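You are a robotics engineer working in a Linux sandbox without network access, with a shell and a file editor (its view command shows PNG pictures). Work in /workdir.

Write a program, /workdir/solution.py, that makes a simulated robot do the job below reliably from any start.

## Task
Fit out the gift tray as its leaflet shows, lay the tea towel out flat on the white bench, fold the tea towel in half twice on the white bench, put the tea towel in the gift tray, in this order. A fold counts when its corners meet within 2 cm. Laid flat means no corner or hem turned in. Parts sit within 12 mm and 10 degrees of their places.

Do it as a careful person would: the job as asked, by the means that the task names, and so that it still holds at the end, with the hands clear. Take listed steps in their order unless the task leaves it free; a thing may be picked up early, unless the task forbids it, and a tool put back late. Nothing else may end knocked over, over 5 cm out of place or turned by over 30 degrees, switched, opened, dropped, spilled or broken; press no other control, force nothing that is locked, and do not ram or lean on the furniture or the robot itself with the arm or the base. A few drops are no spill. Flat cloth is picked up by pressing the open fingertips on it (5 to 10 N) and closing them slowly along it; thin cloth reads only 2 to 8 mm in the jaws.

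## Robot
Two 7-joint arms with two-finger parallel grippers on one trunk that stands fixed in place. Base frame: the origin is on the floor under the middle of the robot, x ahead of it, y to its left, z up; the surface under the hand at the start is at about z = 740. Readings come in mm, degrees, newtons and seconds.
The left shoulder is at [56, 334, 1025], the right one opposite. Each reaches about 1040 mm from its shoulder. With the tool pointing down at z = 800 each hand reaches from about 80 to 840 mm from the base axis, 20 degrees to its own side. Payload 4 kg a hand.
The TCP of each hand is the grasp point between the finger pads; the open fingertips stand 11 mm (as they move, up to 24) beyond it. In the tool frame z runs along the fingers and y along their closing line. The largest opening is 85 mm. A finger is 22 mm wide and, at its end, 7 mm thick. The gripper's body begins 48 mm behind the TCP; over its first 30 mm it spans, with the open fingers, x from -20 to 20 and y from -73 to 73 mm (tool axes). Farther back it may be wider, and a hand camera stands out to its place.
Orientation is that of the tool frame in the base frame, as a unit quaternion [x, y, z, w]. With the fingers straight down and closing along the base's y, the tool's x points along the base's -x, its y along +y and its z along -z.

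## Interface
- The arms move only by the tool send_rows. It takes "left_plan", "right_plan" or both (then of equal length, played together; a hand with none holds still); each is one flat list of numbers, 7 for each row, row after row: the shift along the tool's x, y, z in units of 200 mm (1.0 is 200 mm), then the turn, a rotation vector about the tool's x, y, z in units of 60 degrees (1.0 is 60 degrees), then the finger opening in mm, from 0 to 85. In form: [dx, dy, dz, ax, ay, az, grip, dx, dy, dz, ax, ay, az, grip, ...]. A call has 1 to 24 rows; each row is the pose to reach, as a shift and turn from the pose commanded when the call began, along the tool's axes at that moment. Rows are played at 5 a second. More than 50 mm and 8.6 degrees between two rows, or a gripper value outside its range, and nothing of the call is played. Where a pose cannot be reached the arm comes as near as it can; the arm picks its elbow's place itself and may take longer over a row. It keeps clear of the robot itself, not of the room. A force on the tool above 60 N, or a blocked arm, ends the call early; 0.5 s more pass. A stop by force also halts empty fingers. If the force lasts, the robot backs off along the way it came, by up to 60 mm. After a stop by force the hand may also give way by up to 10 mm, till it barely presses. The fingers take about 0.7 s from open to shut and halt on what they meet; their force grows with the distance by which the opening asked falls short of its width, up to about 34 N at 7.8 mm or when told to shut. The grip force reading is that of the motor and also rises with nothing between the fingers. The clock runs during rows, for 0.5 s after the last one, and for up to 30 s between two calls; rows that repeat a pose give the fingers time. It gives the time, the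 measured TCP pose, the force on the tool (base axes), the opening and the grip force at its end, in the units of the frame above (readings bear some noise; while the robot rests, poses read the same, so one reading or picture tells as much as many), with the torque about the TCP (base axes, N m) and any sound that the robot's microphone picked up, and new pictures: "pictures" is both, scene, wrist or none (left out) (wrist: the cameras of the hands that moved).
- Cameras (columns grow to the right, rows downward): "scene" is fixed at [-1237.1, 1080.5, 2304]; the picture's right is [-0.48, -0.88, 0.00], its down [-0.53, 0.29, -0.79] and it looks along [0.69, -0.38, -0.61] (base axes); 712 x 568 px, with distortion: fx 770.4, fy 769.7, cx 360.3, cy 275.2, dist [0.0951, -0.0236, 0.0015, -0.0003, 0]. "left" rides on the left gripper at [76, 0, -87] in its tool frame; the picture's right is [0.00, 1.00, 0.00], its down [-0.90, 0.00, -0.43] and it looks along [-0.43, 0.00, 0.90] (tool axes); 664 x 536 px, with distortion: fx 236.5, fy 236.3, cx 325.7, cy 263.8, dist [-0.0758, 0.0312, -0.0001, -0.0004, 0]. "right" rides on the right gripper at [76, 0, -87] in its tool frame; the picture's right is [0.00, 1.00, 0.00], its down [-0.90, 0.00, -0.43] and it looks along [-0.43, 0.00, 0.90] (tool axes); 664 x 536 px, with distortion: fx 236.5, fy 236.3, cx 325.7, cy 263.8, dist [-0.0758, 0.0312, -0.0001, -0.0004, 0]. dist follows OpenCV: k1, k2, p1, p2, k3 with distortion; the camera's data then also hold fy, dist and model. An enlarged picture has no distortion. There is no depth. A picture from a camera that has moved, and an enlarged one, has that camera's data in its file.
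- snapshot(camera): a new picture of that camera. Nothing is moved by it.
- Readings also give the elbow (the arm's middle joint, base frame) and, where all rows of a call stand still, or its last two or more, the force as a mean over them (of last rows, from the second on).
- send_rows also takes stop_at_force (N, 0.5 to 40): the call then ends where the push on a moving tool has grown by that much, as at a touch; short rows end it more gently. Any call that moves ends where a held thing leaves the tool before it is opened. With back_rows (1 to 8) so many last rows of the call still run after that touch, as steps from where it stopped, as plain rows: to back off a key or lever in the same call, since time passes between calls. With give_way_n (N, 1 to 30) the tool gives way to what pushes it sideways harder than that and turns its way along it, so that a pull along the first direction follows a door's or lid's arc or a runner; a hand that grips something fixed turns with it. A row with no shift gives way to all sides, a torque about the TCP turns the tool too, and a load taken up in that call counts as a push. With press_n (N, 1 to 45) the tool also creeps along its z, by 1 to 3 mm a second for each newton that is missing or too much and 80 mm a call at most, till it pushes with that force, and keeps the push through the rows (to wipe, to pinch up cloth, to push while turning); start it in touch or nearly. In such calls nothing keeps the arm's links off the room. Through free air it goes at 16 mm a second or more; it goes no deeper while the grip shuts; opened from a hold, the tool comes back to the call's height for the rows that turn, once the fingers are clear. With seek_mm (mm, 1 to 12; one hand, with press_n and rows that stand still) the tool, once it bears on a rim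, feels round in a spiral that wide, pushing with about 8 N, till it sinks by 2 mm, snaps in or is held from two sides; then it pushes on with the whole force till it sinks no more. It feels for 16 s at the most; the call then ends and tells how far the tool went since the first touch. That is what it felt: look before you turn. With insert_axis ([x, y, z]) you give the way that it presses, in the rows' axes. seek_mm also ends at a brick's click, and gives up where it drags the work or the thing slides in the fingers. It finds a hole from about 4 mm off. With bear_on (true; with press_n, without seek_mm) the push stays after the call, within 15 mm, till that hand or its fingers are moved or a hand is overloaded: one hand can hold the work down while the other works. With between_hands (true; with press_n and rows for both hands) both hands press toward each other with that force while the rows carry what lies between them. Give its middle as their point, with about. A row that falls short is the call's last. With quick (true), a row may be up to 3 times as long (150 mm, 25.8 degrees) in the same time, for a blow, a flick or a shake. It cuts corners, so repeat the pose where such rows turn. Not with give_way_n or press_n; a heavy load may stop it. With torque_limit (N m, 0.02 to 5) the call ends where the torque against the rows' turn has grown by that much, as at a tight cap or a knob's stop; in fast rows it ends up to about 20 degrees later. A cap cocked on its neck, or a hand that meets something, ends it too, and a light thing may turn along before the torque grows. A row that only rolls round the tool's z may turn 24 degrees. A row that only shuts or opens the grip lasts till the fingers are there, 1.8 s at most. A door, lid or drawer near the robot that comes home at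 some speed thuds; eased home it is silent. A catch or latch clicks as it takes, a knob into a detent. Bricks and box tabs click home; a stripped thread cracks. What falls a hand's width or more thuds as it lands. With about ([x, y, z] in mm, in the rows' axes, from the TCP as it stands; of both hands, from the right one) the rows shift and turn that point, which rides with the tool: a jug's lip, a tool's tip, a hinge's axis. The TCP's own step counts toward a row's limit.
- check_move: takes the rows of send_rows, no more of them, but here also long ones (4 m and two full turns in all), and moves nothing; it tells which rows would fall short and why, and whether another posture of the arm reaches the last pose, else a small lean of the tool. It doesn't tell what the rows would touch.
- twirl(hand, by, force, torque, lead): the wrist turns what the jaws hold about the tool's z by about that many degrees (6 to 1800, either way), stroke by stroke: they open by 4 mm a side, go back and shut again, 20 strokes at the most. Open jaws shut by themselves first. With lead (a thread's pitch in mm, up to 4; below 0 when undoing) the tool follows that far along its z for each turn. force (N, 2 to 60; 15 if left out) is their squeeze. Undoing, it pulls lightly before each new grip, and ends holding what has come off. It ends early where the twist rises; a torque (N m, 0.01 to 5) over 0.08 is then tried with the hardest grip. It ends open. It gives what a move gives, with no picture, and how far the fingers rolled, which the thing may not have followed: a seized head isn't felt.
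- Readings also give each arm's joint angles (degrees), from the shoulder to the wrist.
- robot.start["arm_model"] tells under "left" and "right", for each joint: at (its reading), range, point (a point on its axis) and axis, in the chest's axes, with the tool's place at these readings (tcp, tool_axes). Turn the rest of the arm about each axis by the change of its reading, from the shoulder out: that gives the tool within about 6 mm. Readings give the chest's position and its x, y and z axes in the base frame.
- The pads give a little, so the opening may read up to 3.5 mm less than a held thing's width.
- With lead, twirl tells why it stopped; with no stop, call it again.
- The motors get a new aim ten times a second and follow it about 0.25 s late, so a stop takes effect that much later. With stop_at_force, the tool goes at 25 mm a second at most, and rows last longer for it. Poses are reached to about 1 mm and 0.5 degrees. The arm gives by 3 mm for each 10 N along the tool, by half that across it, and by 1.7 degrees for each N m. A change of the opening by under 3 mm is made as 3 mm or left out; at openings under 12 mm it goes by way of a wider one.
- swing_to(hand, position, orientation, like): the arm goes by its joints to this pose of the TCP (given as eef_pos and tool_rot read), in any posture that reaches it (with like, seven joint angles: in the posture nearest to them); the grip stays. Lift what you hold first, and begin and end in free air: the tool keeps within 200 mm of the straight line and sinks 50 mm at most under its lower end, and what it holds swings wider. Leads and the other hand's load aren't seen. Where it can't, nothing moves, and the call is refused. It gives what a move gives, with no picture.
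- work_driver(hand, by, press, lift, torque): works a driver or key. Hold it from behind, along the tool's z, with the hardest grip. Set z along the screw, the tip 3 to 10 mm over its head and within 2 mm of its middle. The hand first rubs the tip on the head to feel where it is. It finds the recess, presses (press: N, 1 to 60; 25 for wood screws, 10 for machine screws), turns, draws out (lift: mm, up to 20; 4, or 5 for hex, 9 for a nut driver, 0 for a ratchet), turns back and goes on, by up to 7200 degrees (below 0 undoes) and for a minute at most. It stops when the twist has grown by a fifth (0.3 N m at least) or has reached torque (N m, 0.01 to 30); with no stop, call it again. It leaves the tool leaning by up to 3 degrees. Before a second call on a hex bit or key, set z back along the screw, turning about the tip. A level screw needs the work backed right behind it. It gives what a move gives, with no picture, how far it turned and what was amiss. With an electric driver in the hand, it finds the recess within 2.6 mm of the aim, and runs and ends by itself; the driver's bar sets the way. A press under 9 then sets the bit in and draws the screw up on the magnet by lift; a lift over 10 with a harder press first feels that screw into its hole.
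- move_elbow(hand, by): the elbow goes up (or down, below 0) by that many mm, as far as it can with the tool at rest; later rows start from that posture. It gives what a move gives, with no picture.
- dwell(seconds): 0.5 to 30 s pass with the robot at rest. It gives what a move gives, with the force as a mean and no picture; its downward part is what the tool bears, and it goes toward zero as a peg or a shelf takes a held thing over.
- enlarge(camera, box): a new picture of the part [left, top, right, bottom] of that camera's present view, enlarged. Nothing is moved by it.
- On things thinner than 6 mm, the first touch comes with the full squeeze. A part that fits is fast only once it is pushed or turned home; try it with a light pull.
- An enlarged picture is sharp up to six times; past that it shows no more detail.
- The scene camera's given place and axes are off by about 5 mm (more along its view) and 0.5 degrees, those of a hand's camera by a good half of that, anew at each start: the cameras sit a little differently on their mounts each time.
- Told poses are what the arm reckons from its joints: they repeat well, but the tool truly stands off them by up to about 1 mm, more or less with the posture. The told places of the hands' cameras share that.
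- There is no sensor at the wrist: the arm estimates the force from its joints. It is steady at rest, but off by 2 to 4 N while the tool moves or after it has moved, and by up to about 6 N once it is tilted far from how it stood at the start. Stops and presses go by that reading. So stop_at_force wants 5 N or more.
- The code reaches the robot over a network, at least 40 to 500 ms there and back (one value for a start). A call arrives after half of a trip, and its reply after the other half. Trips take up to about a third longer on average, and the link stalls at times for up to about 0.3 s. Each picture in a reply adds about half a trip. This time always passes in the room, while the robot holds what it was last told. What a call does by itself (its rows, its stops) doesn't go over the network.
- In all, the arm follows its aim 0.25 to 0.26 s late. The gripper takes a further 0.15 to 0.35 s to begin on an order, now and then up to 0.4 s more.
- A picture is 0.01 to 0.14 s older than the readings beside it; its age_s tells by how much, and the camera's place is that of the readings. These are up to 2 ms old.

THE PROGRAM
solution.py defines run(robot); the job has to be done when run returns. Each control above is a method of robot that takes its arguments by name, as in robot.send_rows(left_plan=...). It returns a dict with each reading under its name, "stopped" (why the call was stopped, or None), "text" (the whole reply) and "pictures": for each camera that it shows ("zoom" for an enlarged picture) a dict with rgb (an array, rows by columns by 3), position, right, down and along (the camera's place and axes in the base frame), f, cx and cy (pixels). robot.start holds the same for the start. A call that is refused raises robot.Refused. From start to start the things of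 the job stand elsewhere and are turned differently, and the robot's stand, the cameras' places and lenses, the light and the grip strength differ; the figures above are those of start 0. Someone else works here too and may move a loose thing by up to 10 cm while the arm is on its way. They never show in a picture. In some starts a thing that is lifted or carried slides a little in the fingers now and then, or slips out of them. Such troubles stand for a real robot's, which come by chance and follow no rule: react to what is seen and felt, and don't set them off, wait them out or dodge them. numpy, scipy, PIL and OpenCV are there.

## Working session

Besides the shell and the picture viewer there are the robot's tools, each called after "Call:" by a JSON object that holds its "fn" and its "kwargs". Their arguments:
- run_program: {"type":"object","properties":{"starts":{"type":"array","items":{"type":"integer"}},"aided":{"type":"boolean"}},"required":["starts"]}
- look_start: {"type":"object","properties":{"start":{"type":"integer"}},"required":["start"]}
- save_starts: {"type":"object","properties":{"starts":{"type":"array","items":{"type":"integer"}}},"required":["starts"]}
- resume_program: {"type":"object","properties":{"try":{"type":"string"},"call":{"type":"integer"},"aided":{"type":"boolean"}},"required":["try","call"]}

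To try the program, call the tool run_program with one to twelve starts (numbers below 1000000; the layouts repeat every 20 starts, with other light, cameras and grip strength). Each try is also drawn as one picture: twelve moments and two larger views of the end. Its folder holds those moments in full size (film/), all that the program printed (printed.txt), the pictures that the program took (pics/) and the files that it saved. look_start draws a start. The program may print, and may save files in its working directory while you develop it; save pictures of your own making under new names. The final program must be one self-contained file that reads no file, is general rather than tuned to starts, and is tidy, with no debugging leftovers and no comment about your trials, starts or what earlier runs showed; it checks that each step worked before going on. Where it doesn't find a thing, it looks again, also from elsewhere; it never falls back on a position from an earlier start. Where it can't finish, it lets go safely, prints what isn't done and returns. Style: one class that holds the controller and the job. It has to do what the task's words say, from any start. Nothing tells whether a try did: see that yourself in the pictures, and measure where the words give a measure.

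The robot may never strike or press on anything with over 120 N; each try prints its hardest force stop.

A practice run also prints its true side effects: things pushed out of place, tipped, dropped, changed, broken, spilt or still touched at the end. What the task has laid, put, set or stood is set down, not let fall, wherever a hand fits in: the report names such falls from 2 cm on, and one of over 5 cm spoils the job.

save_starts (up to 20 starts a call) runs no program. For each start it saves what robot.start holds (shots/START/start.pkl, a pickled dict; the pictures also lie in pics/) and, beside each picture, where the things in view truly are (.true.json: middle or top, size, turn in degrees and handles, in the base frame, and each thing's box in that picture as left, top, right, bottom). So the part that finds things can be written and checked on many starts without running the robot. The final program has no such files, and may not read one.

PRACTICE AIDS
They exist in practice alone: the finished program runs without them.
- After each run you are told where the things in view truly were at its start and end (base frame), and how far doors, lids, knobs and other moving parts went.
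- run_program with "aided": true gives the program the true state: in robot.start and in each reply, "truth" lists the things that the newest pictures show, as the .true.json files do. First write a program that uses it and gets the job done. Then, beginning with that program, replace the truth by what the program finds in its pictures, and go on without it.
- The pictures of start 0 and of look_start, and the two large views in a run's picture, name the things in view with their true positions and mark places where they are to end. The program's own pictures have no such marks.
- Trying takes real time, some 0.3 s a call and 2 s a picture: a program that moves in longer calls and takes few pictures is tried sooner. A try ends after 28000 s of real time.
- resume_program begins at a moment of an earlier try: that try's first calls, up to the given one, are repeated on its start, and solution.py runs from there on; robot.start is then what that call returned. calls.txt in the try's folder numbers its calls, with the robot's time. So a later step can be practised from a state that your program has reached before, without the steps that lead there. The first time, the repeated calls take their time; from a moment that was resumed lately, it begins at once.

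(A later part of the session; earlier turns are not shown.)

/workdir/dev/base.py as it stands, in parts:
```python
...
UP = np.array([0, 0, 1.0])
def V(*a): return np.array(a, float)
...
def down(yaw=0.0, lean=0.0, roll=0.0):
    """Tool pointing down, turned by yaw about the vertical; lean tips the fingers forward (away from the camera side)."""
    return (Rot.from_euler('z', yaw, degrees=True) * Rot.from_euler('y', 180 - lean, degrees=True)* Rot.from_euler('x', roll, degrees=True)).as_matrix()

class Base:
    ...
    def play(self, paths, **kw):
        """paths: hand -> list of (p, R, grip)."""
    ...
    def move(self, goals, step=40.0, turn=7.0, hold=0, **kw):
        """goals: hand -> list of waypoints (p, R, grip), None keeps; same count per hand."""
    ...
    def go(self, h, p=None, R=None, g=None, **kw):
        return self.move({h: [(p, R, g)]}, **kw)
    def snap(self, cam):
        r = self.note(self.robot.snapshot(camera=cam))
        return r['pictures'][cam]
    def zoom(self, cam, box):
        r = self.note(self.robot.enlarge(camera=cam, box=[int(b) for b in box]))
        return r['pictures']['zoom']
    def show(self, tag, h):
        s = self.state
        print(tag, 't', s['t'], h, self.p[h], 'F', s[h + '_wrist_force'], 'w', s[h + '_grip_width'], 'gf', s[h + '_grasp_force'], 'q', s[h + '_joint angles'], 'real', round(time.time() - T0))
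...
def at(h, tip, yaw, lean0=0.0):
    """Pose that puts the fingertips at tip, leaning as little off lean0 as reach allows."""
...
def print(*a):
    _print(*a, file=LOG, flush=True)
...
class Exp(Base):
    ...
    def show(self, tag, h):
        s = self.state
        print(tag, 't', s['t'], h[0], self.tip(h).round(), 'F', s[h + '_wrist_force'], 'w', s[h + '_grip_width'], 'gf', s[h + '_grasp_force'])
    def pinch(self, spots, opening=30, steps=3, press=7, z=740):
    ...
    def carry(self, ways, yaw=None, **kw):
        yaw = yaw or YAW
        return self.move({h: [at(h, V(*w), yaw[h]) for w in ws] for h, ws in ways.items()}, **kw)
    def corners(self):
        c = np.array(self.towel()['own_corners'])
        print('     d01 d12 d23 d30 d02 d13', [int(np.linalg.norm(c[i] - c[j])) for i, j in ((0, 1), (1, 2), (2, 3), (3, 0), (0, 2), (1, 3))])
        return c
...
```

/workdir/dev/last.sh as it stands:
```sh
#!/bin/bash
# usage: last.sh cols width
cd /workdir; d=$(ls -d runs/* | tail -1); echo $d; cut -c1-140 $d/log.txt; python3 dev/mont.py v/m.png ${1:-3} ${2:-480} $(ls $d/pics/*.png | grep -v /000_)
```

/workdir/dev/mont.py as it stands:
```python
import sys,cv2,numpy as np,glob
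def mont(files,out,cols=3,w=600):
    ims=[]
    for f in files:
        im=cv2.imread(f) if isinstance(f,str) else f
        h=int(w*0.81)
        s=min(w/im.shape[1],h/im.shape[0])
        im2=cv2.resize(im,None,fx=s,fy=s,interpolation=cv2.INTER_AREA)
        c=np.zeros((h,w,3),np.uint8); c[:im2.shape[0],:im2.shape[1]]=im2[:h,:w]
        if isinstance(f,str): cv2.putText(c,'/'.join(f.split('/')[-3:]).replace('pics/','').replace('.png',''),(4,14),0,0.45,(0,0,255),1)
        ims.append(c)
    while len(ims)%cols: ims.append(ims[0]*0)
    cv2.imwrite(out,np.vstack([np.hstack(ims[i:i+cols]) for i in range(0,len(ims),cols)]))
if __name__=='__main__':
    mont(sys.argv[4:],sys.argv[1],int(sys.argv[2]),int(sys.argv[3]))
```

View /workdir/v/m.png

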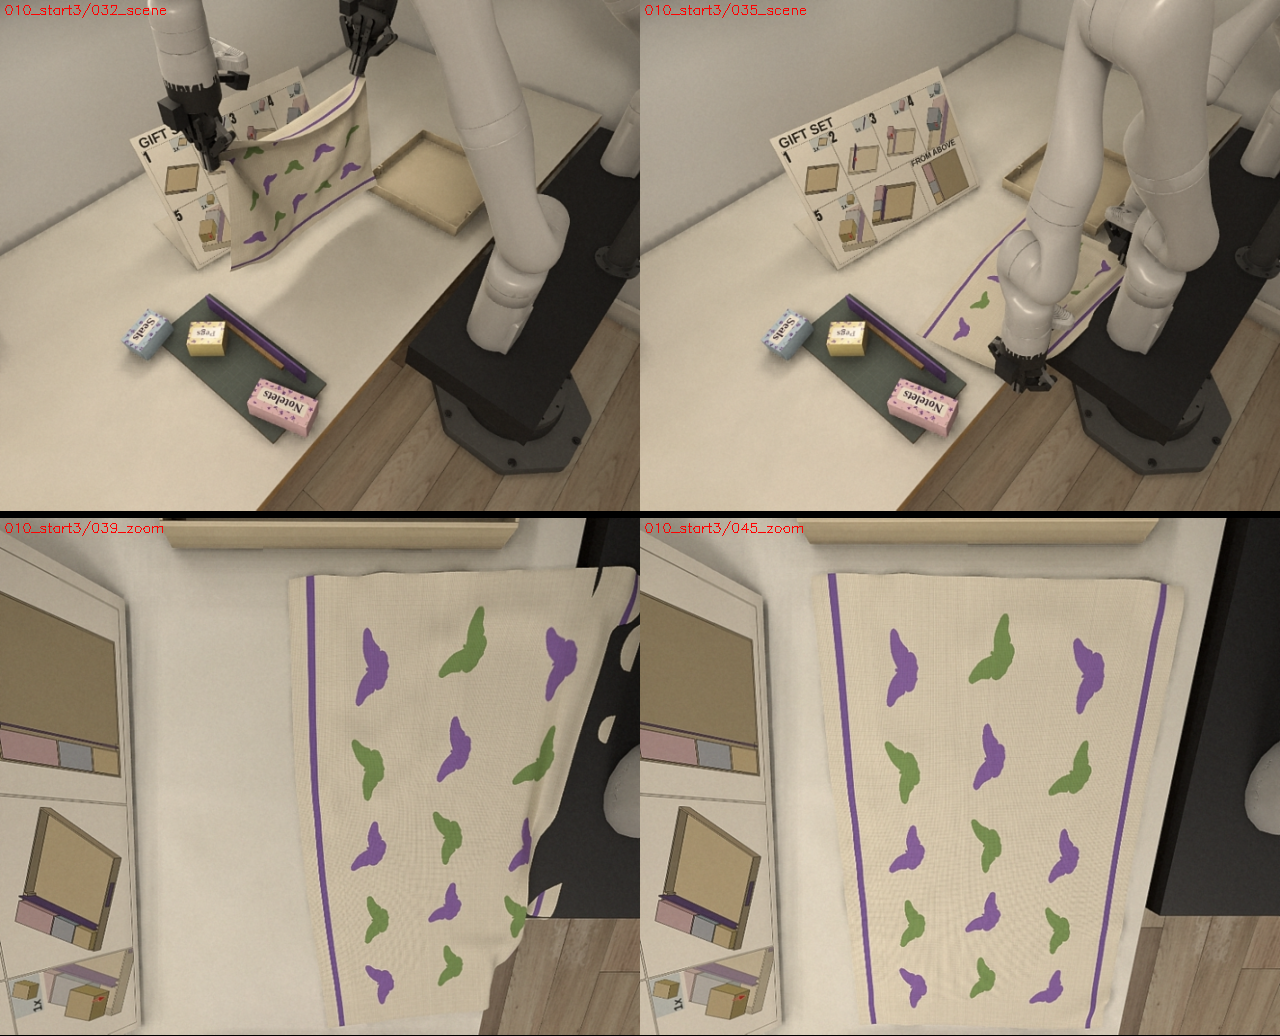

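```bash
cd /workdir; tail -3 runs/010_start3/calls.txt; cat > dev/e9.py <<'EOF'
def pose(tip, yaw, lean=0, roll=0):
    R = down(yaw, lean, roll); return V(*tip) - 23.5 * R[:, 2], R
class Job(Exp):
    def both(self, way, yl, yr, **k): return self.carry({'right': [(x, yr, z) for x, z in way], 'left': [(x, yl, z) for x, z in way]}, **k)
    def view(self, y=400):
        self.carry({'right': [(400, 0, 950)], 'left': [(400, y, 1080)]})
        self.zoom('left', [170, 0, 490, 290]); return self.corners()
    def run(self):
        c = np.array([[519.0, 607.0], [517.0, 175.0], [205.0, 182.0], [205.0, 609.0]])
        l = (c[0] + c[3]) / 2 + V(0, -20); r = (c[1] + c[2]) / 2 + V(0, 20)
        self.pinch({'right': (r, -90), 'left': (l, 90)}, 46, 3)
        x = 361; yl, yr = l[1], r[1]
        self.both([(x, 920)], yl, yr, step=20, hold=2)
        self.snap('scene'); self.corners()
        self.both([(x - 30, 895), (x + 10, 870), (x + 110, 770), (x + 135, 752)], yl, yr, step=20)
        self.snap('scene'); self.corners()
        self.move({h: [(None, None, 16), (self.p[h] + V(15, 0, 12),), (self.p[h] + V(20, 0, 110),)] for h in self.p})
        c = self.view()
        m = c[:, :2].mean(0) + V(75, 0)
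        self.go('left', *at('left', V(m[0], m[1], 950), 180))
        self.pinch({'left': (m, 180)}, 46, 3)
        self.carry({'left': [(m[0], m[1], 985)]}, {'left': 180}, step=20, hold=2)
        self.snap('scene'); self.corners()
        self.carry({'left': [(m[0], m[1] - 60, 960), (m[0], m[1] - 20, 935), (m[0], m[1] + 150, 775), (m[0], m[1] + 175, 754)]}, {'left': 180}, step=20)
        self.snap('scene'); self.corners()
        h = 'left'
        self.move({h: [(None, None, 18), (self.p[h] + V(0, 15, 12),), (self.p[h] + V(0, 20, 110),)]})
        self.view(450)
def run(robot):
    Job(robot).run()
EOF
cat dev/base.py dev/e9.py > solution.py
```

```text
29 94.3 s send_rows
30 96.5 s send_rows
31 96.6 s enlarge
```

Call:
{"fn": "resume_program", "kwargs": {"try": "010_start3", "call": 31, "aided": true}}

```text
start 3: the program ran to its end; ended at 142 s after 19 calls; force stops 0; side effects: none; picture: runs/011_start3/film.png
truly, at the start (base frame, mm): purple card divider middle [390.0, 653.0, 767.0], turned -90.0 degrees; pink notelet box middle [252.0, 717.0, 767.0], turned -72.0 degrees; blue seal box middle [549.0, 777.0, 766.0], turned 9.0 degrees; yellow peg box middle [455.0, 711.0, 767.0], turned -50.0 degrees; tea towel middle [476.0, 426.0, 760.0], its own corners [[461.0, 511.0, 741.0], [356.0, 417.0, 741.0], [591.0, 390.0, 754.0], [513.0, 546.0, 756.0]], 27% lying open; white bench top [580.0, 330.0, 740.0], turned -90.0 degrees; gift tray top [380.0, -12.0, 744.0], turned -90.0 degrees; gift tray middle [380.0, 20.0, 755.0], turned -90.0 degrees; gift set leaflet middle [683.0, 383.0, 873.0], turned -98.0 degrees; gift parts board middle [390.0, 698.0, 748.0], turned -90.0 degrees
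truly, at the end (base frame, mm): purple card divider middle [390.0, 653.0, 767.0], turned -90.0 degrees; pink notelet box middle [252.0, 717.0, 767.0], turned -72.0 degrees; blue seal box middle [549.0, 777.0, 766.0], turned 9.0 degrees; yellow peg box middle [455.0, 711.0, 767.0], turned -50.0 degrees; tea towel middle [444.0, 481.0, 747.0], its own corners [[403.0, 364.0, 741.0], [396.0, 355.0, 747.0], [373.0, 367.0, 741.0], [386.0, 387.0, 741.0]], 27% lying open; white bench top [580.0, 330.0, 740.0], turned -90.0 degrees; gift tray top [380.0, -12.0, 744.0], turned -90.0 degrees; gift tray middle [380.0, 20.0, 755.0], turned -90.0 degrees; gift set leaflet middle [683.0, 383.0, 873.0], turned -98.0 degrees; gift parts board middle [390.0, 698.0, 748.0], turned -90.0 degrees
```

```bash
cd /workdir; bash dev/last.sh 3 560
```

```text
runs/011_start3
pinched t 105.0 r [361. 200. 742.] F [0.4, 0.2, 6.5] w 2.4 gf 38.1
pinched t 105.0 l [363. 587. 742.] F [1.4, 1.0, 7.2] w 2.4 gf 38.1
  short right 6.1 [360.4 197.  937.6] [361.  198.5 943.5] 
   towel [[375, 610, 774], [353, 175, 773], [352, 178, 774], [362, 607, 772]] 0.07 top 930.0
     d01 d12 d23 d30 d02 d13 [435, 3, 429, 13, 432, 432]
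   towel [[362, 612, 741], [363, 175, 741], [360, 178, 742], [354, 609, 742]] 0.49 top 767.0
     d01 d12 d23 d30 d02 d13 [437, 4, 431, 8, 434, 434]
   towel [[361, 612, 741], [363, 175, 741], [360, 178, 742], [354, 609, 742]] 0.51 top 757.0
     d01 d12 d23 d30 d02 d13 [437, 4, 431, 7, 434, 434]
pinched t 127.5 l [436. 394. 743.] F [0.0, 0.7, 5.6] w 2.8 gf 38.1
   towel [[407, 406, 763], [407, 367, 772], [375, 377, 783], [386, 419, 780]] 0.07 top 1011.0
     d01 d12 d23 d30 d02 d13 [40, 35, 43, 29, 47, 56]
   towel [[403, 364, 741], [396, 355, 748], [372, 368, 741], [386, 388, 741]] 0.26 top 794.0
     d01 d12 d23 d30 d02 d13 [13, 28, 24, 29, 31, 35]
   towel [[403, 364, 741], [396, 355, 747], [373, 367, 741], [386, 387, 741]] 0.27 top 778.0
     d01 d12 d23 d30 d02 d13 [12, 26, 23, 28, 30, 34]
```

View /workdir/v/m.png

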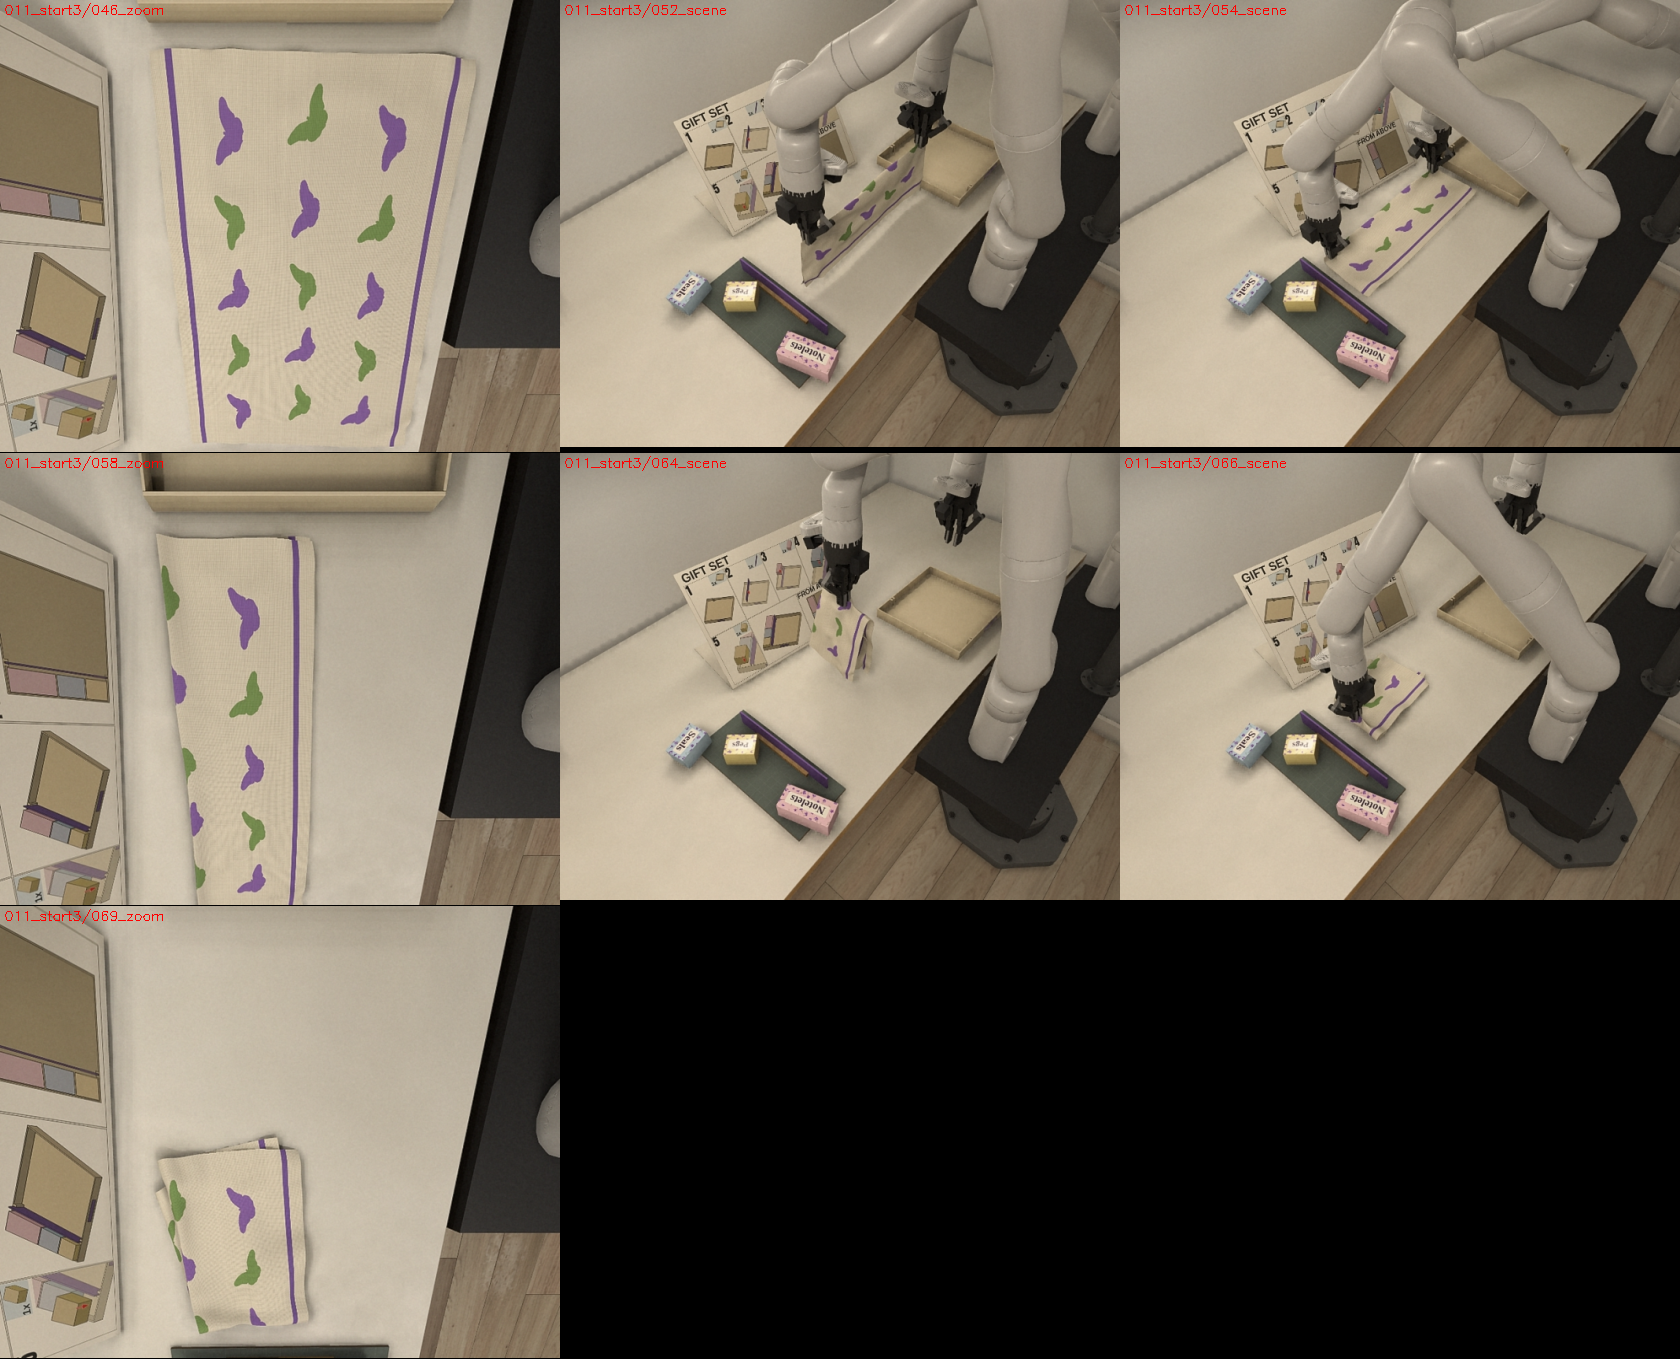

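```bash
cd /workdir; tail -20 runs/011_start3/calls.txt | tr '\n' ';'; cat > dev/e10.py <<'EOF'
def pose(tip, yaw, lean=0, roll=0):
    R = down(yaw, lean, roll); return V(*tip) - 23.5 * R[:, 2], R
class Job(Exp):
    def view(self, y=400):
        self.carry({'left': [(400, y, 1080)]})
        self.zoom('left', [200, 20, 460, 250]); return self.corners()
    def run(self):
        h = 'left'
        m = V(430, 393)
        self.go(h, *at(h, V(m[0], m[1], 950), 180))
        self.pinch({h: (m, 180)}, 46, 3)
        def way(pts, **k): self.move({h: [pose((m[0], m[1] + dy, 740 + z), 180, 0, r) for dy, z, r in pts]}, step=20, **k)
        way([(50, 178, 0)])
        self.zoom('scene', [240, 180, 440, 360]); self.corners()
        way([(-70, 178, 0)])
        self.zoom('scene', [240, 180, 440, 360]); self.corners()
        way([(-130, 140, 0), (-175, 80, 0), (-200, 25, 0), (-202, 14, 0)])
        self.corners()
        self.move({h: [(None, None, 18), (self.p[h] + V(0, -12, 15),), (self.p[h] + V(0, -15, 110),)]})
        self.view(330)
def run(robot):
    Job(robot).run()
EOF
cat dev/base.py dev/e10.py > solution.py
```

```text
31 96.6 s enlarge;32 100.3 s send_rows;33 105.0 s send_rows;34 107.8 s send_rows;35 108.0 s snapshot;36 111.7 s send_rows;37 111.8 s snapshot;38 114.8 s send_rows;39 117.9 s send_rows;40 118.0 s enlarge;41 121.4 s send_rows;42 123.4 s send_rows;43 127.5 s send_rows;44 131.1 s send_rows;45 131.2 s snapshot;46 136.2 s send_rows;47 136.3 s snapshot;48 138.4 s send_rows;49 141.6 s send_rows;50 141.7 s enlarge;
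```

Call:
{"fn": "resume_program", "kwargs": {"try": "011_start3", "call": 40, "aided": true}}

```text
start 3: the program ran to its end; ended at 141 s after 11 calls; force stops 0; side effects: none; picture: runs/012_start3/film.png
truly, at the start (base frame, mm): purple card divider middle [390.0, 653.0, 767.0], turned -90.0 degrees; pink notelet box middle [252.0, 717.0, 767.0], turned -72.0 degrees; blue seal box middle [549.0, 777.0, 766.0], turned 9.0 degrees; yellow peg box middle [455.0, 711.0, 767.0], turned -50.0 degrees; tea towel middle [476.0, 426.0, 760.0], its own corners [[461.0, 511.0, 741.0], [356.0, 417.0, 741.0], [591.0, 390.0, 754.0], [513.0, 546.0, 756.0]], 27% lying open; white bench top [580.0, 330.0, 740.0], turned -90.0 degrees; gift tray top [380.0, -12.0, 744.0], turned -90.0 degrees; gift tray middle [380.0, 20.0, 755.0], turned -90.0 degrees; gift set leaflet middle [683.0, 383.0, 873.0], turned -98.0 degrees; gift parts board middle [390.0, 698.0, 748.0], turned -90.0 degrees
truly, at the end (base frame, mm): purple card divider middle [390.0, 653.0, 767.0], turned -90.0 degrees; pink notelet box middle [252.0, 717.0, 767.0], turned -72.0 degrees; blue seal box middle [549.0, 777.0, 766.0], turned 9.0 degrees; yellow peg box middle [455.0, 711.0, 767.0], turned -50.0 degrees; tea towel middle [435.0, 273.0, 746.0], its own corners [[370.0, 380.0, 741.0], [365.0, 345.0, 741.0], [362.0, 344.0, 742.0], [366.0, 380.0, 749.0]], 25% lying open; white bench top [580.0, 330.0, 740.0], turned -90.0 degrees; gift tray top [380.0, -12.0, 744.0], turned -90.0 degrees; gift tray middle [380.0, 20.0, 755.0], turned -90.0 degrees; gift set leaflet middle [683.0, 383.0, 873.0], turned -98.0 degrees
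```

```bash
cd /workdir; bash dev/last.sh 4 420
```

```text
runs/012_start3
pinched t 127.3 l [432. 394. 743.] F [1.2, 0.6, 6.2] w 2.4 gf 38.0
   towel [[374, 509, 741], [363, 391, 741], [360, 394, 742], [367, 505, 743]] 0.17 top 936.0
     d01 d12 d23 d30 d02 d13 [118, 4, 111, 8, 115, 114]
   towel [[375, 404, 741], [365, 353, 741], [361, 356, 742], [369, 401, 743]] 0.11 top 937.0
     d01 d12 d23 d30 d02 d13 [51, 5, 45, 7, 50, 48]
   towel [[370, 379, 741], [365, 345, 741], [362, 344, 742], [366, 379, 749]] 0.24 top 781.0
     d01 d12 d23 d30 d02 d13 [34, 3, 35, 8, 35, 34]
   towel [[370, 380, 741], [365, 345, 741], [362, 344, 742], [366, 380, 749]] 0.25 top 764.0
     d01 d12 d23 d30 d02 d13 [35, 3, 36, 8, 36, 35]
```

View /workdir/v/m.png

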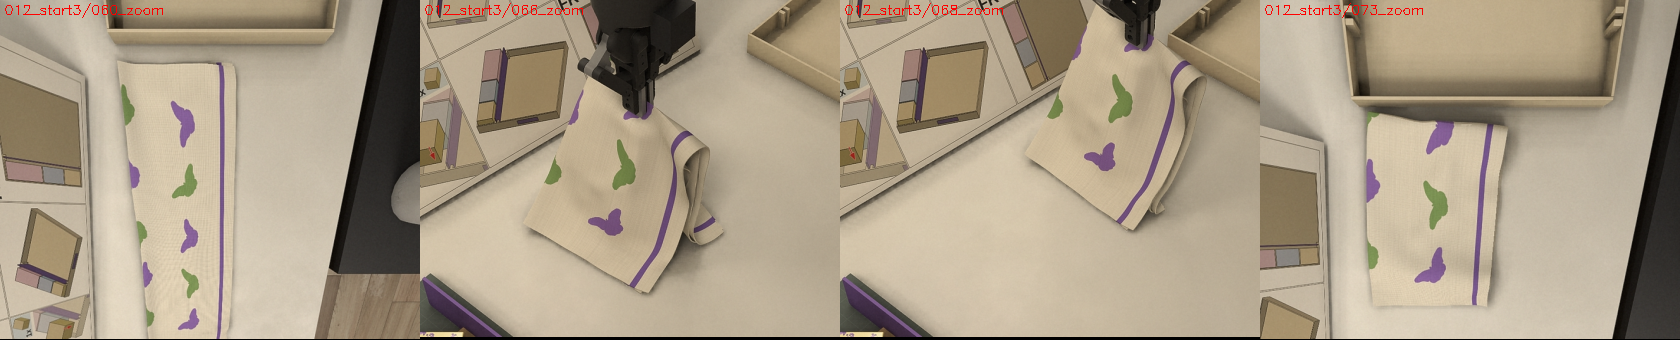

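```bash
cd /workdir; tail -11 runs/012_start3/calls.txt | tr '\n' ';'; cat > dev/e10.py <<'EOF'
def pose(tip, yaw, lean=0, roll=0):
    R = down(yaw, lean, roll); return V(*tip) - 23.5 * R[:, 2], R
class Job(Exp):
    def view(self, y=400):
        self.carry({'left': [(400, y, 1080)]})
        self.zoom('left', [200, 20, 460, 250]); return self.corners()
    def run(self):
        h = 'left'
        m = V(430, 393)
        def way(pts, **k): self.move({h: [pose((m[0], m[1] + dy, 740 + z), 180, 0, r) for dy, z, r in pts]}, step=20, **k)
        way([(50, 185, 0), (20, 203, 0), (-20, 205, 0)])
        self.zoom('scene', [240, 180, 440, 360]); self.corners()
        way([(-50, 200, 0), (-100, 160, 0), (-160, 90, 0), (-195, 25, 0), (-197, 14, 0)])
        self.corners()
        self.move({h: [(None, None, 18), (self.p[h] + V(0, -12, 15),), (self.p[h] + V(0, -15, 110),)]})
        self.view(330)
def run(robot):
    Job(robot).run()
EOF
cat dev/base.py dev/e10.py > solution.py
```

```text
41 121.5 s send_rows;42 123.5 s send_rows;43 127.3 s send_rows;44 129.9 s send_rows;45 130.1 s enlarge;46 132.0 s send_rows;47 132.1 s enlarge;48 135.5 s send_rows;49 137.7 s send_rows;50 141.0 s send_rows;51 141.1 s enlarge;
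```

Call:
{"fn": "resume_program", "kwargs": {"try": "012_start3", "call": 43, "aided": true}}

```text
start 3: the program ran to its end; ended at 141 s after 6 calls; force stops 0; side effects: none; picture: runs/013_start3/film.png
truly, at the start (base frame, mm): purple card divider middle [390.0, 653.0, 767.0], turned -90.0 degrees; pink notelet box middle [252.0, 717.0, 767.0], turned -72.0 degrees; blue seal box middle [549.0, 777.0, 766.0], turned 9.0 degrees; yellow peg box middle [455.0, 711.0, 767.0], turned -50.0 degrees; tea towel middle [476.0, 426.0, 760.0], its own corners [[461.0, 511.0, 741.0], [356.0, 417.0, 741.0], [591.0, 390.0, 754.0], [513.0, 546.0, 756.0]], 27% lying open; white bench top [580.0, 330.0, 740.0], turned -90.0 degrees; gift tray top [380.0, -12.0, 744.0], turned -90.0 degrees; gift tray middle [380.0, 20.0, 755.0], turned -90.0 degrees; gift set leaflet middle [683.0, 383.0, 873.0], turned -98.0 degrees; gift parts board middle [390.0, 698.0, 748.0], turned -90.0 degrees
truly, at the end (base frame, mm): purple card divider middle [390.0, 653.0, 767.0], turned -90.0 degrees; pink notelet box middle [252.0, 717.0, 767.0], turned -72.0 degrees; blue seal box middle [549.0, 777.0, 766.0], turned 9.0 degrees; yellow peg box middle [455.0, 711.0, 767.0], turned -50.0 degrees; tea towel middle [433.0, 266.0, 747.0], its own corners [[383.0, 386.0, 742.0], [386.0, 383.0, 741.0], [362.0, 352.0, 746.0], [379.0, 387.0, 745.0]], 26% lying open; white bench top [580.0, 330.0, 740.0], turned -90.0 degrees; gift tray top [380.0, -12.0, 744.0], turned -90.0 degrees; gift tray middle [380.0, 20.0, 755.0], turned -90.0 degrees; gift set leaflet middle [683.0, 383.0, 873.0], turned -98.0 degrees
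```

```bash
cd /workdir; bash dev/last.sh 4 420
```

```text
runs/013_start3
   towel [[379, 404, 741], [377, 392, 741], [368, 351, 742], [372, 400, 745]] 0.07 top 960.0
     d01 d12 d23 d30 d02 d13 [12, 41, 49, 9, 54, 10]
   towel [[383, 386, 742], [386, 383, 741], [362, 352, 746], [379, 387, 745]] 0.24 top 792.0
     d01 d12 d23 d30 d02 d13 [4, 39, 38, 5, 40, 9]
   towel [[383, 386, 742], [386, 383, 741], [362, 352, 746], [379, 387, 745]] 0.26 top 781.0
     d01 d12 d23 d30 d02 d13 [4, 39, 38, 5, 40, 9]
```

View /workdir/v/m.png

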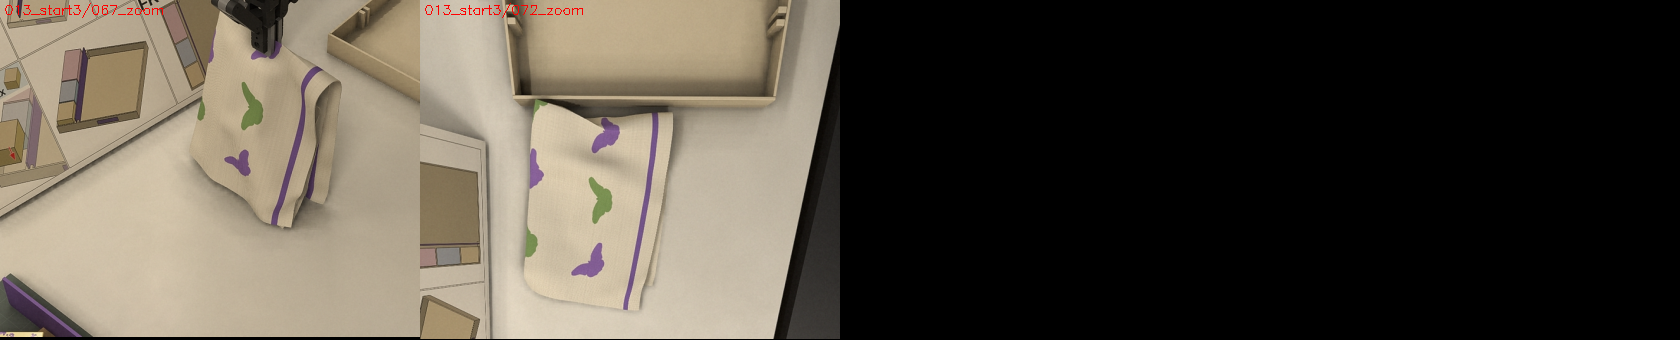

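```bash
cd /workdir; cat > dev/e10.py <<'EOF'
def pose(tip, yaw, lean=0, roll=0):
    R = down(yaw, lean, roll); return V(*tip) - 23.5 * R[:, 2], R
class Job(Exp):
    def view(self, y=400):
        self.carry({'left': [(400, y, 1080)]})
        self.zoom('left', [200, 20, 460, 250]); return self.corners()
    def run(self):
        h = 'left'
        m = V(408, 393)
        self.pinch({h: (m, 180)}, 46, 3)
        def way(pts, **k): self.move({h: [pose((m[0], m[1] + dy, 740 + z), 180, 0, r) for dy, z, r in pts]}, step=20, **k)
        way([(50, 185, 0), (30, 215, 0)])
        self.zoom('scene', [240, 180, 440, 360]); self.corners()
        way([(10, 235, 0)])
        self.zoom('scene', [240, 180, 440, 360]); self.corners()
        way([(-40, 200, 0), (-90, 160, 0), (-150, 90, 0), (-185, 25, 0), (-187, 14, 0)])
        self.corners()
        self.move({h: [(None, None, 18), (self.p[h] + V(0, -12, 15),), (self.p[h] + V(0, -15, 110),)]})
        self.view(330)
def run(robot):
    Job(robot).run()
EOF
cat dev/base.py dev/e10.py > solution.py
```

```text
(no output)
```

Call:
{"fn": "resume_program", "kwargs": {"try": "012_start3", "call": 41, "aided": true}}

```text
start 3: the program ran to its end; ended at 141 s after 10 calls; force stops 0; side effects: none; picture: runs/014_start3/film.png
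truly, at the start (base frame, mm): purple card divider middle [390.0, 653.0, 767.0], turned -90.0 degrees; pink notelet box middle [252.0, 717.0, 767.0], turned -72.0 degrees; blue seal box middle [549.0, 777.0, 766.0], turned 9.0 degrees; yellow peg box middle [455.0, 711.0, 767.0], turned -50.0 degrees; tea towel middle [476.0, 426.0, 760.0], its own corners [[461.0, 511.0, 741.0], [356.0, 417.0, 741.0], [591.0, 390.0, 754.0], [513.0, 546.0, 756.0]], 27% lying open; white bench top [580.0, 330.0, 740.0], turned -90.0 degrees; gift tray top [380.0, -12.0, 744.0], turned -90.0 degrees; gift tray middle [380.0, 20.0, 755.0], turned -90.0 degrees; gift set leaflet middle [683.0, 383.0, 873.0], turned -98.0 degrees; gift parts board middle [390.0, 698.0, 748.0], turned -90.0 degrees
truly, at the end (base frame, mm): purple card divider middle [390.0, 653.0, 767.0], turned -90.0 degrees; pink notelet box middle [252.0, 717.0, 767.0], turned -72.0 degrees; blue seal box middle [549.0, 777.0, 766.0], turned 9.0 degrees; yellow peg box middle [455.0, 711.0, 767.0], turned -50.0 degrees; tea towel middle [428.0, 271.0, 750.0], its own corners [[372.0, 373.0, 741.0], [387.0, 343.0, 741.0], [338.0, 319.0, 749.0], [353.0, 399.0, 745.0]], 27% lying open; white bench top [580.0, 330.0, 740.0], turned -90.0 degrees; gift tray top [380.0, -12.0, 744.0], turned -90.0 degrees; gift tray middle [380.0, 20.0, 755.0], turned -90.0 degrees; gift set leaflet middle [683.0, 383.0, 873.0], turned -98.0 degrees
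```

```bash
cd /workdir; bash dev/last.sh 4 420
```

```text
runs/014_start3
pinched t 127.1 l [410. 394. 743.] F [0.9, 1.7, 6.3] w 2.4 gf 37.9
   towel [[368, 442, 746], [382, 403, 747], [341, 411, 760], [352, 447, 761]] 0.07 top 973.0
     d01 d12 d23 d30 d02 d13 [41, 43, 37, 22, 43, 55]
   towel [[373, 412, 768], [380, 381, 770], [340, 391, 784], [354, 420, 784]] 0.07 top 996.0
     d01 d12 d23 d30 d02 d13 [31, 43, 32, 26, 42, 48]
   towel [[372, 373, 741], [387, 343, 741], [338, 319, 749], [353, 399, 745]] 0.26 top 782.0
     d01 d12 d23 d30 d02 d13 [33, 55, 81, 32, 64, 65]
   towel [[372, 373, 741], [387, 343, 741], [338, 319, 749], [353, 399, 745]] 0.27 top 778.0
     d01 d12 d23 d30 d02 d13 [33, 55, 81, 32, 64, 65]
```

View /workdir/v/m.png

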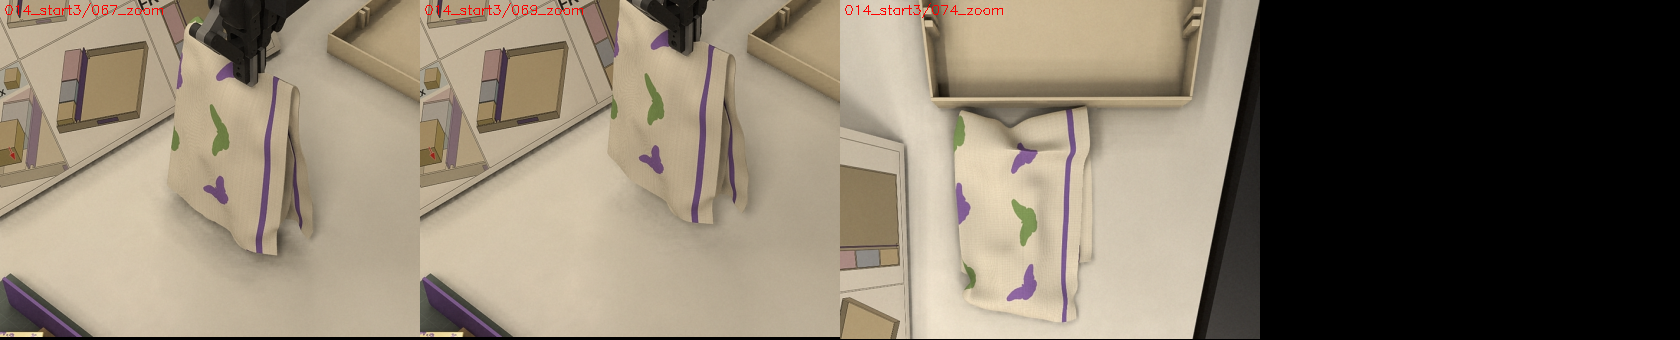

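```bash
cd /workdir; cat >> dev/base.py <<'EOF'
def pose(tip, yaw, lean=0, roll=0):
    R = down(yaw, lean, roll); return V(*tip) - 23.5 * R[:, 2], R
class Exp2(Exp):
    def pinch2(self, spots, opening=46, press=7, z=740):
        up = {}
        for h, (xy, yaw, lean) in spots.items():
            p, R = pose((xy[0], xy[1], z + 8), yaw, lean)
            p = p + UP * 11 * abs(R[2, 0])
            up[h] = [(p + UP * 70, R, opening), (p, R, opening)]
        self.move(up)
        self.play({h: [(self.p[h], self.R[h], opening)] * 4 + [(self.p[h], self.R[h], g) for g in np.linspace(opening, 0, 4)[1:]] + [(self.p[h], self.R[h], 0)] for h in spots}, press_n=press)
        for h in spots: self.show('pinched', h); print('    ', self.state[h + '_joint angles'], self.state[h + '_elbow'])
EOF
cat > dev/e11.py <<'EOF'
class Job(Exp2):
    def view(self, y=400, yaw=90):
        self.move({'right': [pose((400, -50, 950), -90)], 'left': [pose((400, y, 1080), yaw)]})
        self.zoom('left', [200, 20, 460, 250]); return self.corners()
    def run(self):
        m = 393
        self.go('left', *pose((500, m, 950), 10))
        self.go('right', *pose((260, m - 60, 900), -35, -22))
        self.pinch2({'right': ((226, m), -35, -22), 'left': ((498, m), 0, 0)})
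        def way(pts, **k):
            self.move({'right': [pose((226, m + dy, 740 + z), -35 * (1 - s), -22 * (1 - s), r + 0) for dy, z, r, s in pts], 'left': [pose((498, m + dy, 740 + z), 0, 0, r) for dy, z, r, s in pts]}, step=25, **k)
        way([(0, 100, 0, 0), (0, 235, 0, 0)], hold=2)
        self.snap('scene'); self.corners()
        way([(-30, 200, 0, 0.3), (-180, 60, 0, 1), (-208, 12, 0, 1)])
        self.snap('scene'); self.corners()
        self.move({h: [(None, None, 18), (self.p[h] + V(0, -10, 15),), (self.p[h] + V(0, -12, 110),)] for h in self.p})
        self.view(380)
def run(robot):
    Job(robot).run()
EOF
cat dev/base.py dev/e11.py > solution.py
```

```text
(no output)
```

Call:
{"fn": "resume_program", "kwargs": {"try": "010_start3", "call": 31, "aided": true}}

```text
start 3: the program ran to its end; ended at 125 s after 11 calls; force stops 0; side effects: none; picture: runs/015_start3/film.png
truly, at the start (base frame, mm): purple card divider middle [390.0, 653.0, 767.0], turned -90.0 degrees; pink notelet box middle [252.0, 717.0, 767.0], turned -72.0 degrees; blue seal box middle [549.0, 777.0, 766.0], turned 9.0 degrees; yellow peg box middle [455.0, 711.0, 767.0], turned -50.0 degrees; tea towel middle [476.0, 426.0, 760.0], its own corners [[461.0, 511.0, 741.0], [356.0, 417.0, 741.0], [591.0, 390.0, 754.0], [513.0, 546.0, 756.0]], 27% lying open; white bench top [580.0, 330.0, 740.0], turned -90.0 degrees; gift tray top [380.0, -12.0, 744.0], turned -90.0 degrees; gift tray middle [380.0, 20.0, 755.0], turned -90.0 degrees; gift set leaflet middle [683.0, 383.0, 873.0], turned -98.0 degrees; gift parts board middle [390.0, 698.0, 748.0], turned -90.0 degrees
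truly, at the end (base frame, mm): purple card divider middle [390.0, 653.0, 767.0], turned -90.0 degrees; pink notelet box middle [252.0, 717.0, 767.0], turned -72.0 degrees; blue seal box middle [549.0, 777.0, 766.0], turned 9.0 degrees; yellow peg box middle [455.0, 711.0, 767.0], turned -50.0 degrees; tea towel middle [362.0, 273.0, 743.0], its own corners [[529.0, 386.0, 741.0], [505.0, 372.0, 741.0], [199.0, 316.0, 741.0], [215.0, 393.0, 743.0]], 53% lying open; white bench top [580.0, 330.0, 740.0], turned -90.0 degrees; gift tray top [380.0, -12.0, 744.0], turned -90.0 degrees; gift tray middle [380.0, 20.0, 755.0], turned -90.0 degrees; gift set leaflet middle [683.0, 383.0, 873.0], turned -98.0 degrees
```

```bash
cd /workdir; bash dev/last.sh 2 640
```

```text
runs/015_start3
pinched t 112.5 r [222. 397. 746.] F [-0.1, -1.8, 7.3] w 2.0 gf 34.5
     [61.3, 76.2, -30.0, 32.1, 8.1, 68.3, 74.6] [262.0, 25.1, 1127.9]
pinched t 112.5 l [499. 393. 742.] F [0.5, -0.8, 6.8] w 4.1 gf 4.1
     [-27.2, 45.4, -28.8, 106.1, 34.6, 37.4, 157.7] [321.9, 470.9, 1322.8]
  short right 40.5 [233.  385.9 956.3] [233.2 388.  996.8] 
  short left 26.4 [496.7 393.4 972.1] [498.  393.  998.5] 
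   towel [[531, 431, 751], [507, 407, 747], [216, 363, 749], [229, 438, 741]] 0.14 top 963.0
     d01 d12 d23 d30 d02 d13 [34, 294, 76, 302, 322, 279]
   towel [[529, 386, 741], [505, 372, 741], [199, 316, 741], [215, 393, 742]] 0.51 top 767.0
     d01 d12 d23 d30 d02 d13 [27, 311, 78, 314, 337, 290]
   towel [[529, 386, 741], [505, 372, 741], [199, 316, 741], [215, 393, 743]] 0.53 top 765.0
     d01 d12 d23 d30 d02 d13 [27, 311, 78, 314, 337, 290]
```

View /workdir/v/m.png

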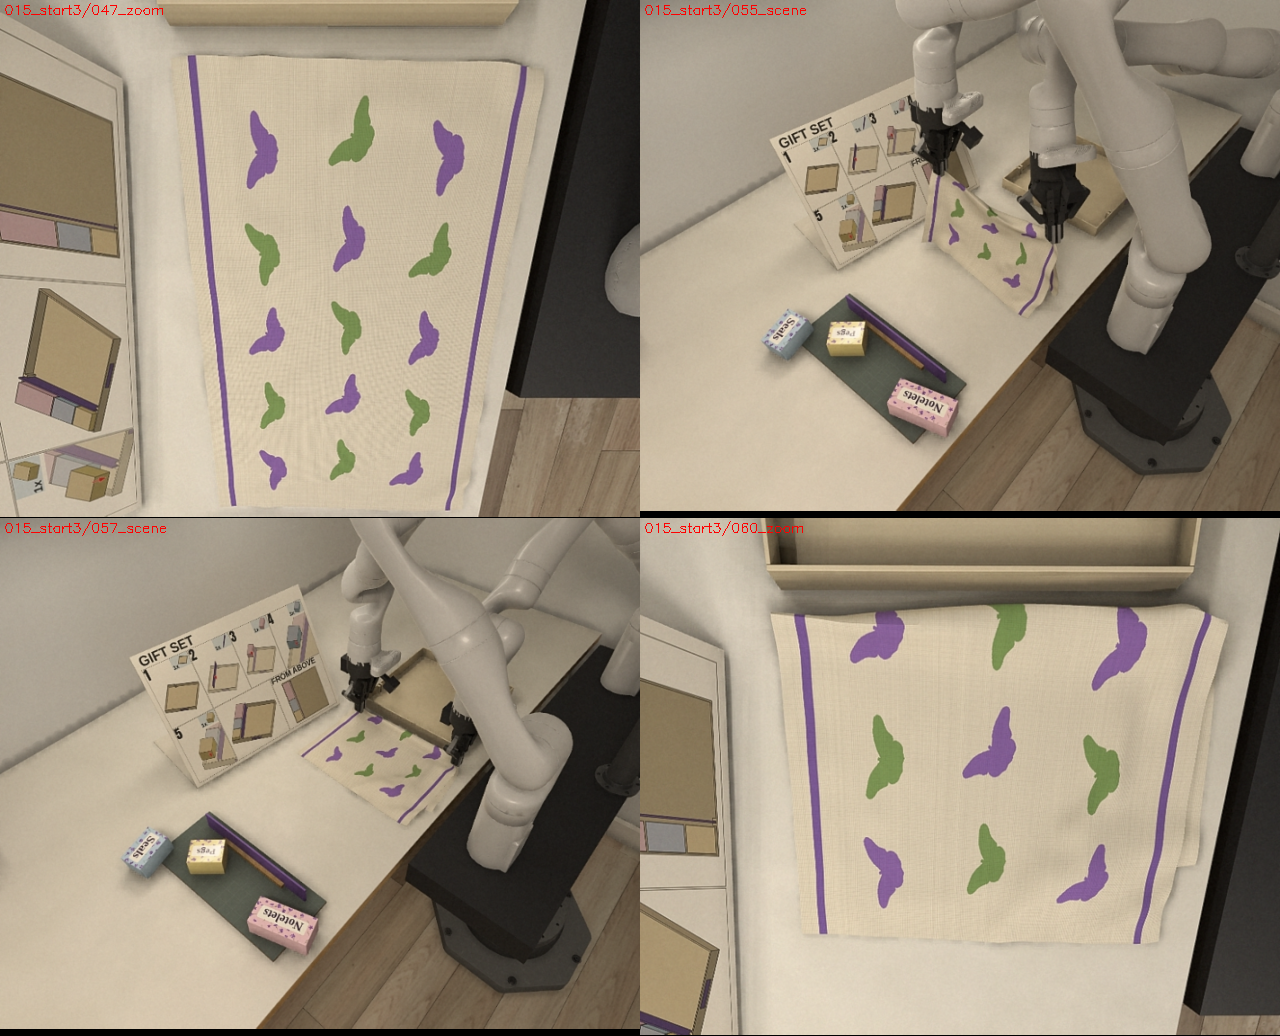

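```bash
cd /workdir; python3 - <<'EOF'
s=open('dev/base.py').read()
s=s.replace("""            p, R = pose((xy[0], xy[1], z + 8), yaw, lean)
            p = p + UP * 11 * abs(R[2, 0])
""","""            p, R = pose((xy[0], xy[1], z + 2), yaw, lean)
            p = p + UP * 11 * abs(R[2, 0]) - 6 * R[:, 2]
""")
open('dev/base.py','w').write(s)
EOF
cat > dev/e11.py <<'EOF'
class Job(Exp2):
    def view(self, y=400, yaw=90):
        self.move({'right': [pose((400, -50, 950), -90)], 'left': [pose((400, y, 1080), yaw)]})
        self.zoom('left', [200, 20, 460, 250]); return self.corners()
    def run(self):
        m = 393
        self.go('left', *pose((500, m, 950), 10))
        self.go('right', *pose((260, m - 60, 900), -35, -22))
        self.pinch2({'right': ((224, m + 1), -35, -22), 'left': ((498, m), 0, 0)})
        def way(pts, **k):
            self.move({'right': [pose((223, m + dy, 740 + z), 0, 0, r) for dy, z, r in pts], 'left': [pose((501, m + dy, 740 + z), 0, 0, r) for dy, z, r in pts]}, step=25, **k)
        way([(0, 60, -15), (20, 245, -28)], hold=2)
        self.snap('scene'); self.corners()
        way([(-30, 200, -28), (-180, 60, -28), (-200, 16, -28)])
        self.corners()
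        self.move({h: [(None, None, 18), (self.p[h] + V(0, -14, 22),), (self.p[h] + V(0, -14, 110),)] for h in self.p})
        self.view(380)
def run(robot):
    Job(robot).run()
EOF
cat dev/base.py dev/e11.py > solution.py; tail -11 runs/015_start3/calls.txt | tr '\n' ';'
```

```text
32 99.7 s send_rows;33 102.2 s send_rows;34 104.0 s send_rows;35 112.5 s send_rows;36 115.0 s send_rows;37 115.1 s snapshot;38 119.4 s send_rows;39 119.6 s snapshot;40 121.7 s send_rows;41 124.9 s send_rows;42 125.1 s enlarge;
```

Call:
{"fn": "resume_program", "kwargs": {"try": "010_start3", "call": 31, "aided": true}}

```text
start 3: the program ran to its end; ended at 132 s after 10 calls; force stops 0; side effects: none; picture: runs/016_start3/film.png
truly, at the start (base frame, mm): purple card divider middle [390.0, 653.0, 767.0], turned -90.0 degrees; pink notelet box middle [252.0, 717.0, 767.0], turned -72.0 degrees; blue seal box middle [549.0, 777.0, 766.0], turned 9.0 degrees; yellow peg box middle [455.0, 711.0, 767.0], turned -50.0 degrees; tea towel middle [476.0, 426.0, 760.0], its own corners [[461.0, 511.0, 741.0], [356.0, 417.0, 741.0], [591.0, 390.0, 754.0], [513.0, 546.0, 756.0]], 27% lying open; white bench top [580.0, 330.0, 740.0], turned -90.0 degrees; gift tray top [380.0, -12.0, 744.0], turned -90.0 degrees; gift tray middle [380.0, 20.0, 755.0], turned -90.0 degrees; gift set leaflet middle [683.0, 383.0, 873.0], turned -98.0 degrees; gift parts board middle [390.0, 698.0, 748.0], turned -90.0 degrees
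truly, at the end (base frame, mm): purple card divider middle [390.0, 653.0, 767.0], turned -90.0 degrees; pink notelet box middle [252.0, 717.0, 767.0], turned -72.0 degrees; blue seal box middle [549.0, 777.0, 766.0], turned 9.0 degrees; yellow peg box middle [455.0, 711.0, 767.0], turned -50.0 degrees; tea towel middle [366.0, 276.0, 743.0], its own corners [[537.0, 383.0, 741.0], [512.0, 366.0, 741.0], [203.0, 347.0, 742.0], [221.0, 410.0, 741.0]], 54% lying open; white bench top [580.0, 330.0, 740.0], turned -90.0 degrees; gift tray top [380.0, -12.0, 744.0], turned -90.0 degrees; gift tray middle [380.0, 20.0, 755.0], turned -90.0 degrees; gift set leaflet middle [683.0, 383.0, 873.0], turned -98.0 degrees
```

```bash
cd /workdir; bash dev/last.sh 3 560
```

```text
runs/016_start3
pinched t 113.4 r [221. 398. 746.] F [0.6, -0.2, 7.7] w 6.0 gf 4.2
     [61.4, 76.4, -30.0, 31.7, 8.0, 68.6, 74.6] [261.0, 25.1, 1126.9]
pinched t 113.4 l [499. 393. 742.] F [-0.4, 2.1, 6.6] w 2.4 gf 37.2
     [-26.8, 45.2, -28.5, 106.4, 35.0, 37.1, 157.2] [321.9, 468.9, 1323.8]
  short right 5.6 [ 223.1  401.5 1000.2] [ 223.   402.  1005.7] 
   towel [[535, 442, 785], [510, 430, 778], [204, 415, 791], [224, 414, 758]] 0.09 top 992.0
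     d01 d12 d23 d30 d02 d13 [28, 306, 38, 313, 332, 287]
   towel [[537, 383, 741], [512, 366, 741], [203, 347, 741], [221, 410, 741]] 0.53 top 768.0
     d01 d12 d23 d30 d02 d13 [30, 309, 65, 317, 335, 294]
   towel [[537, 383, 741], [512, 366, 741], [203, 347, 742], [221, 410, 741]] 0.54 top 767.0
     d01 d12 d23 d30 d02 d13 [30, 309, 65, 317, 335, 294]
```

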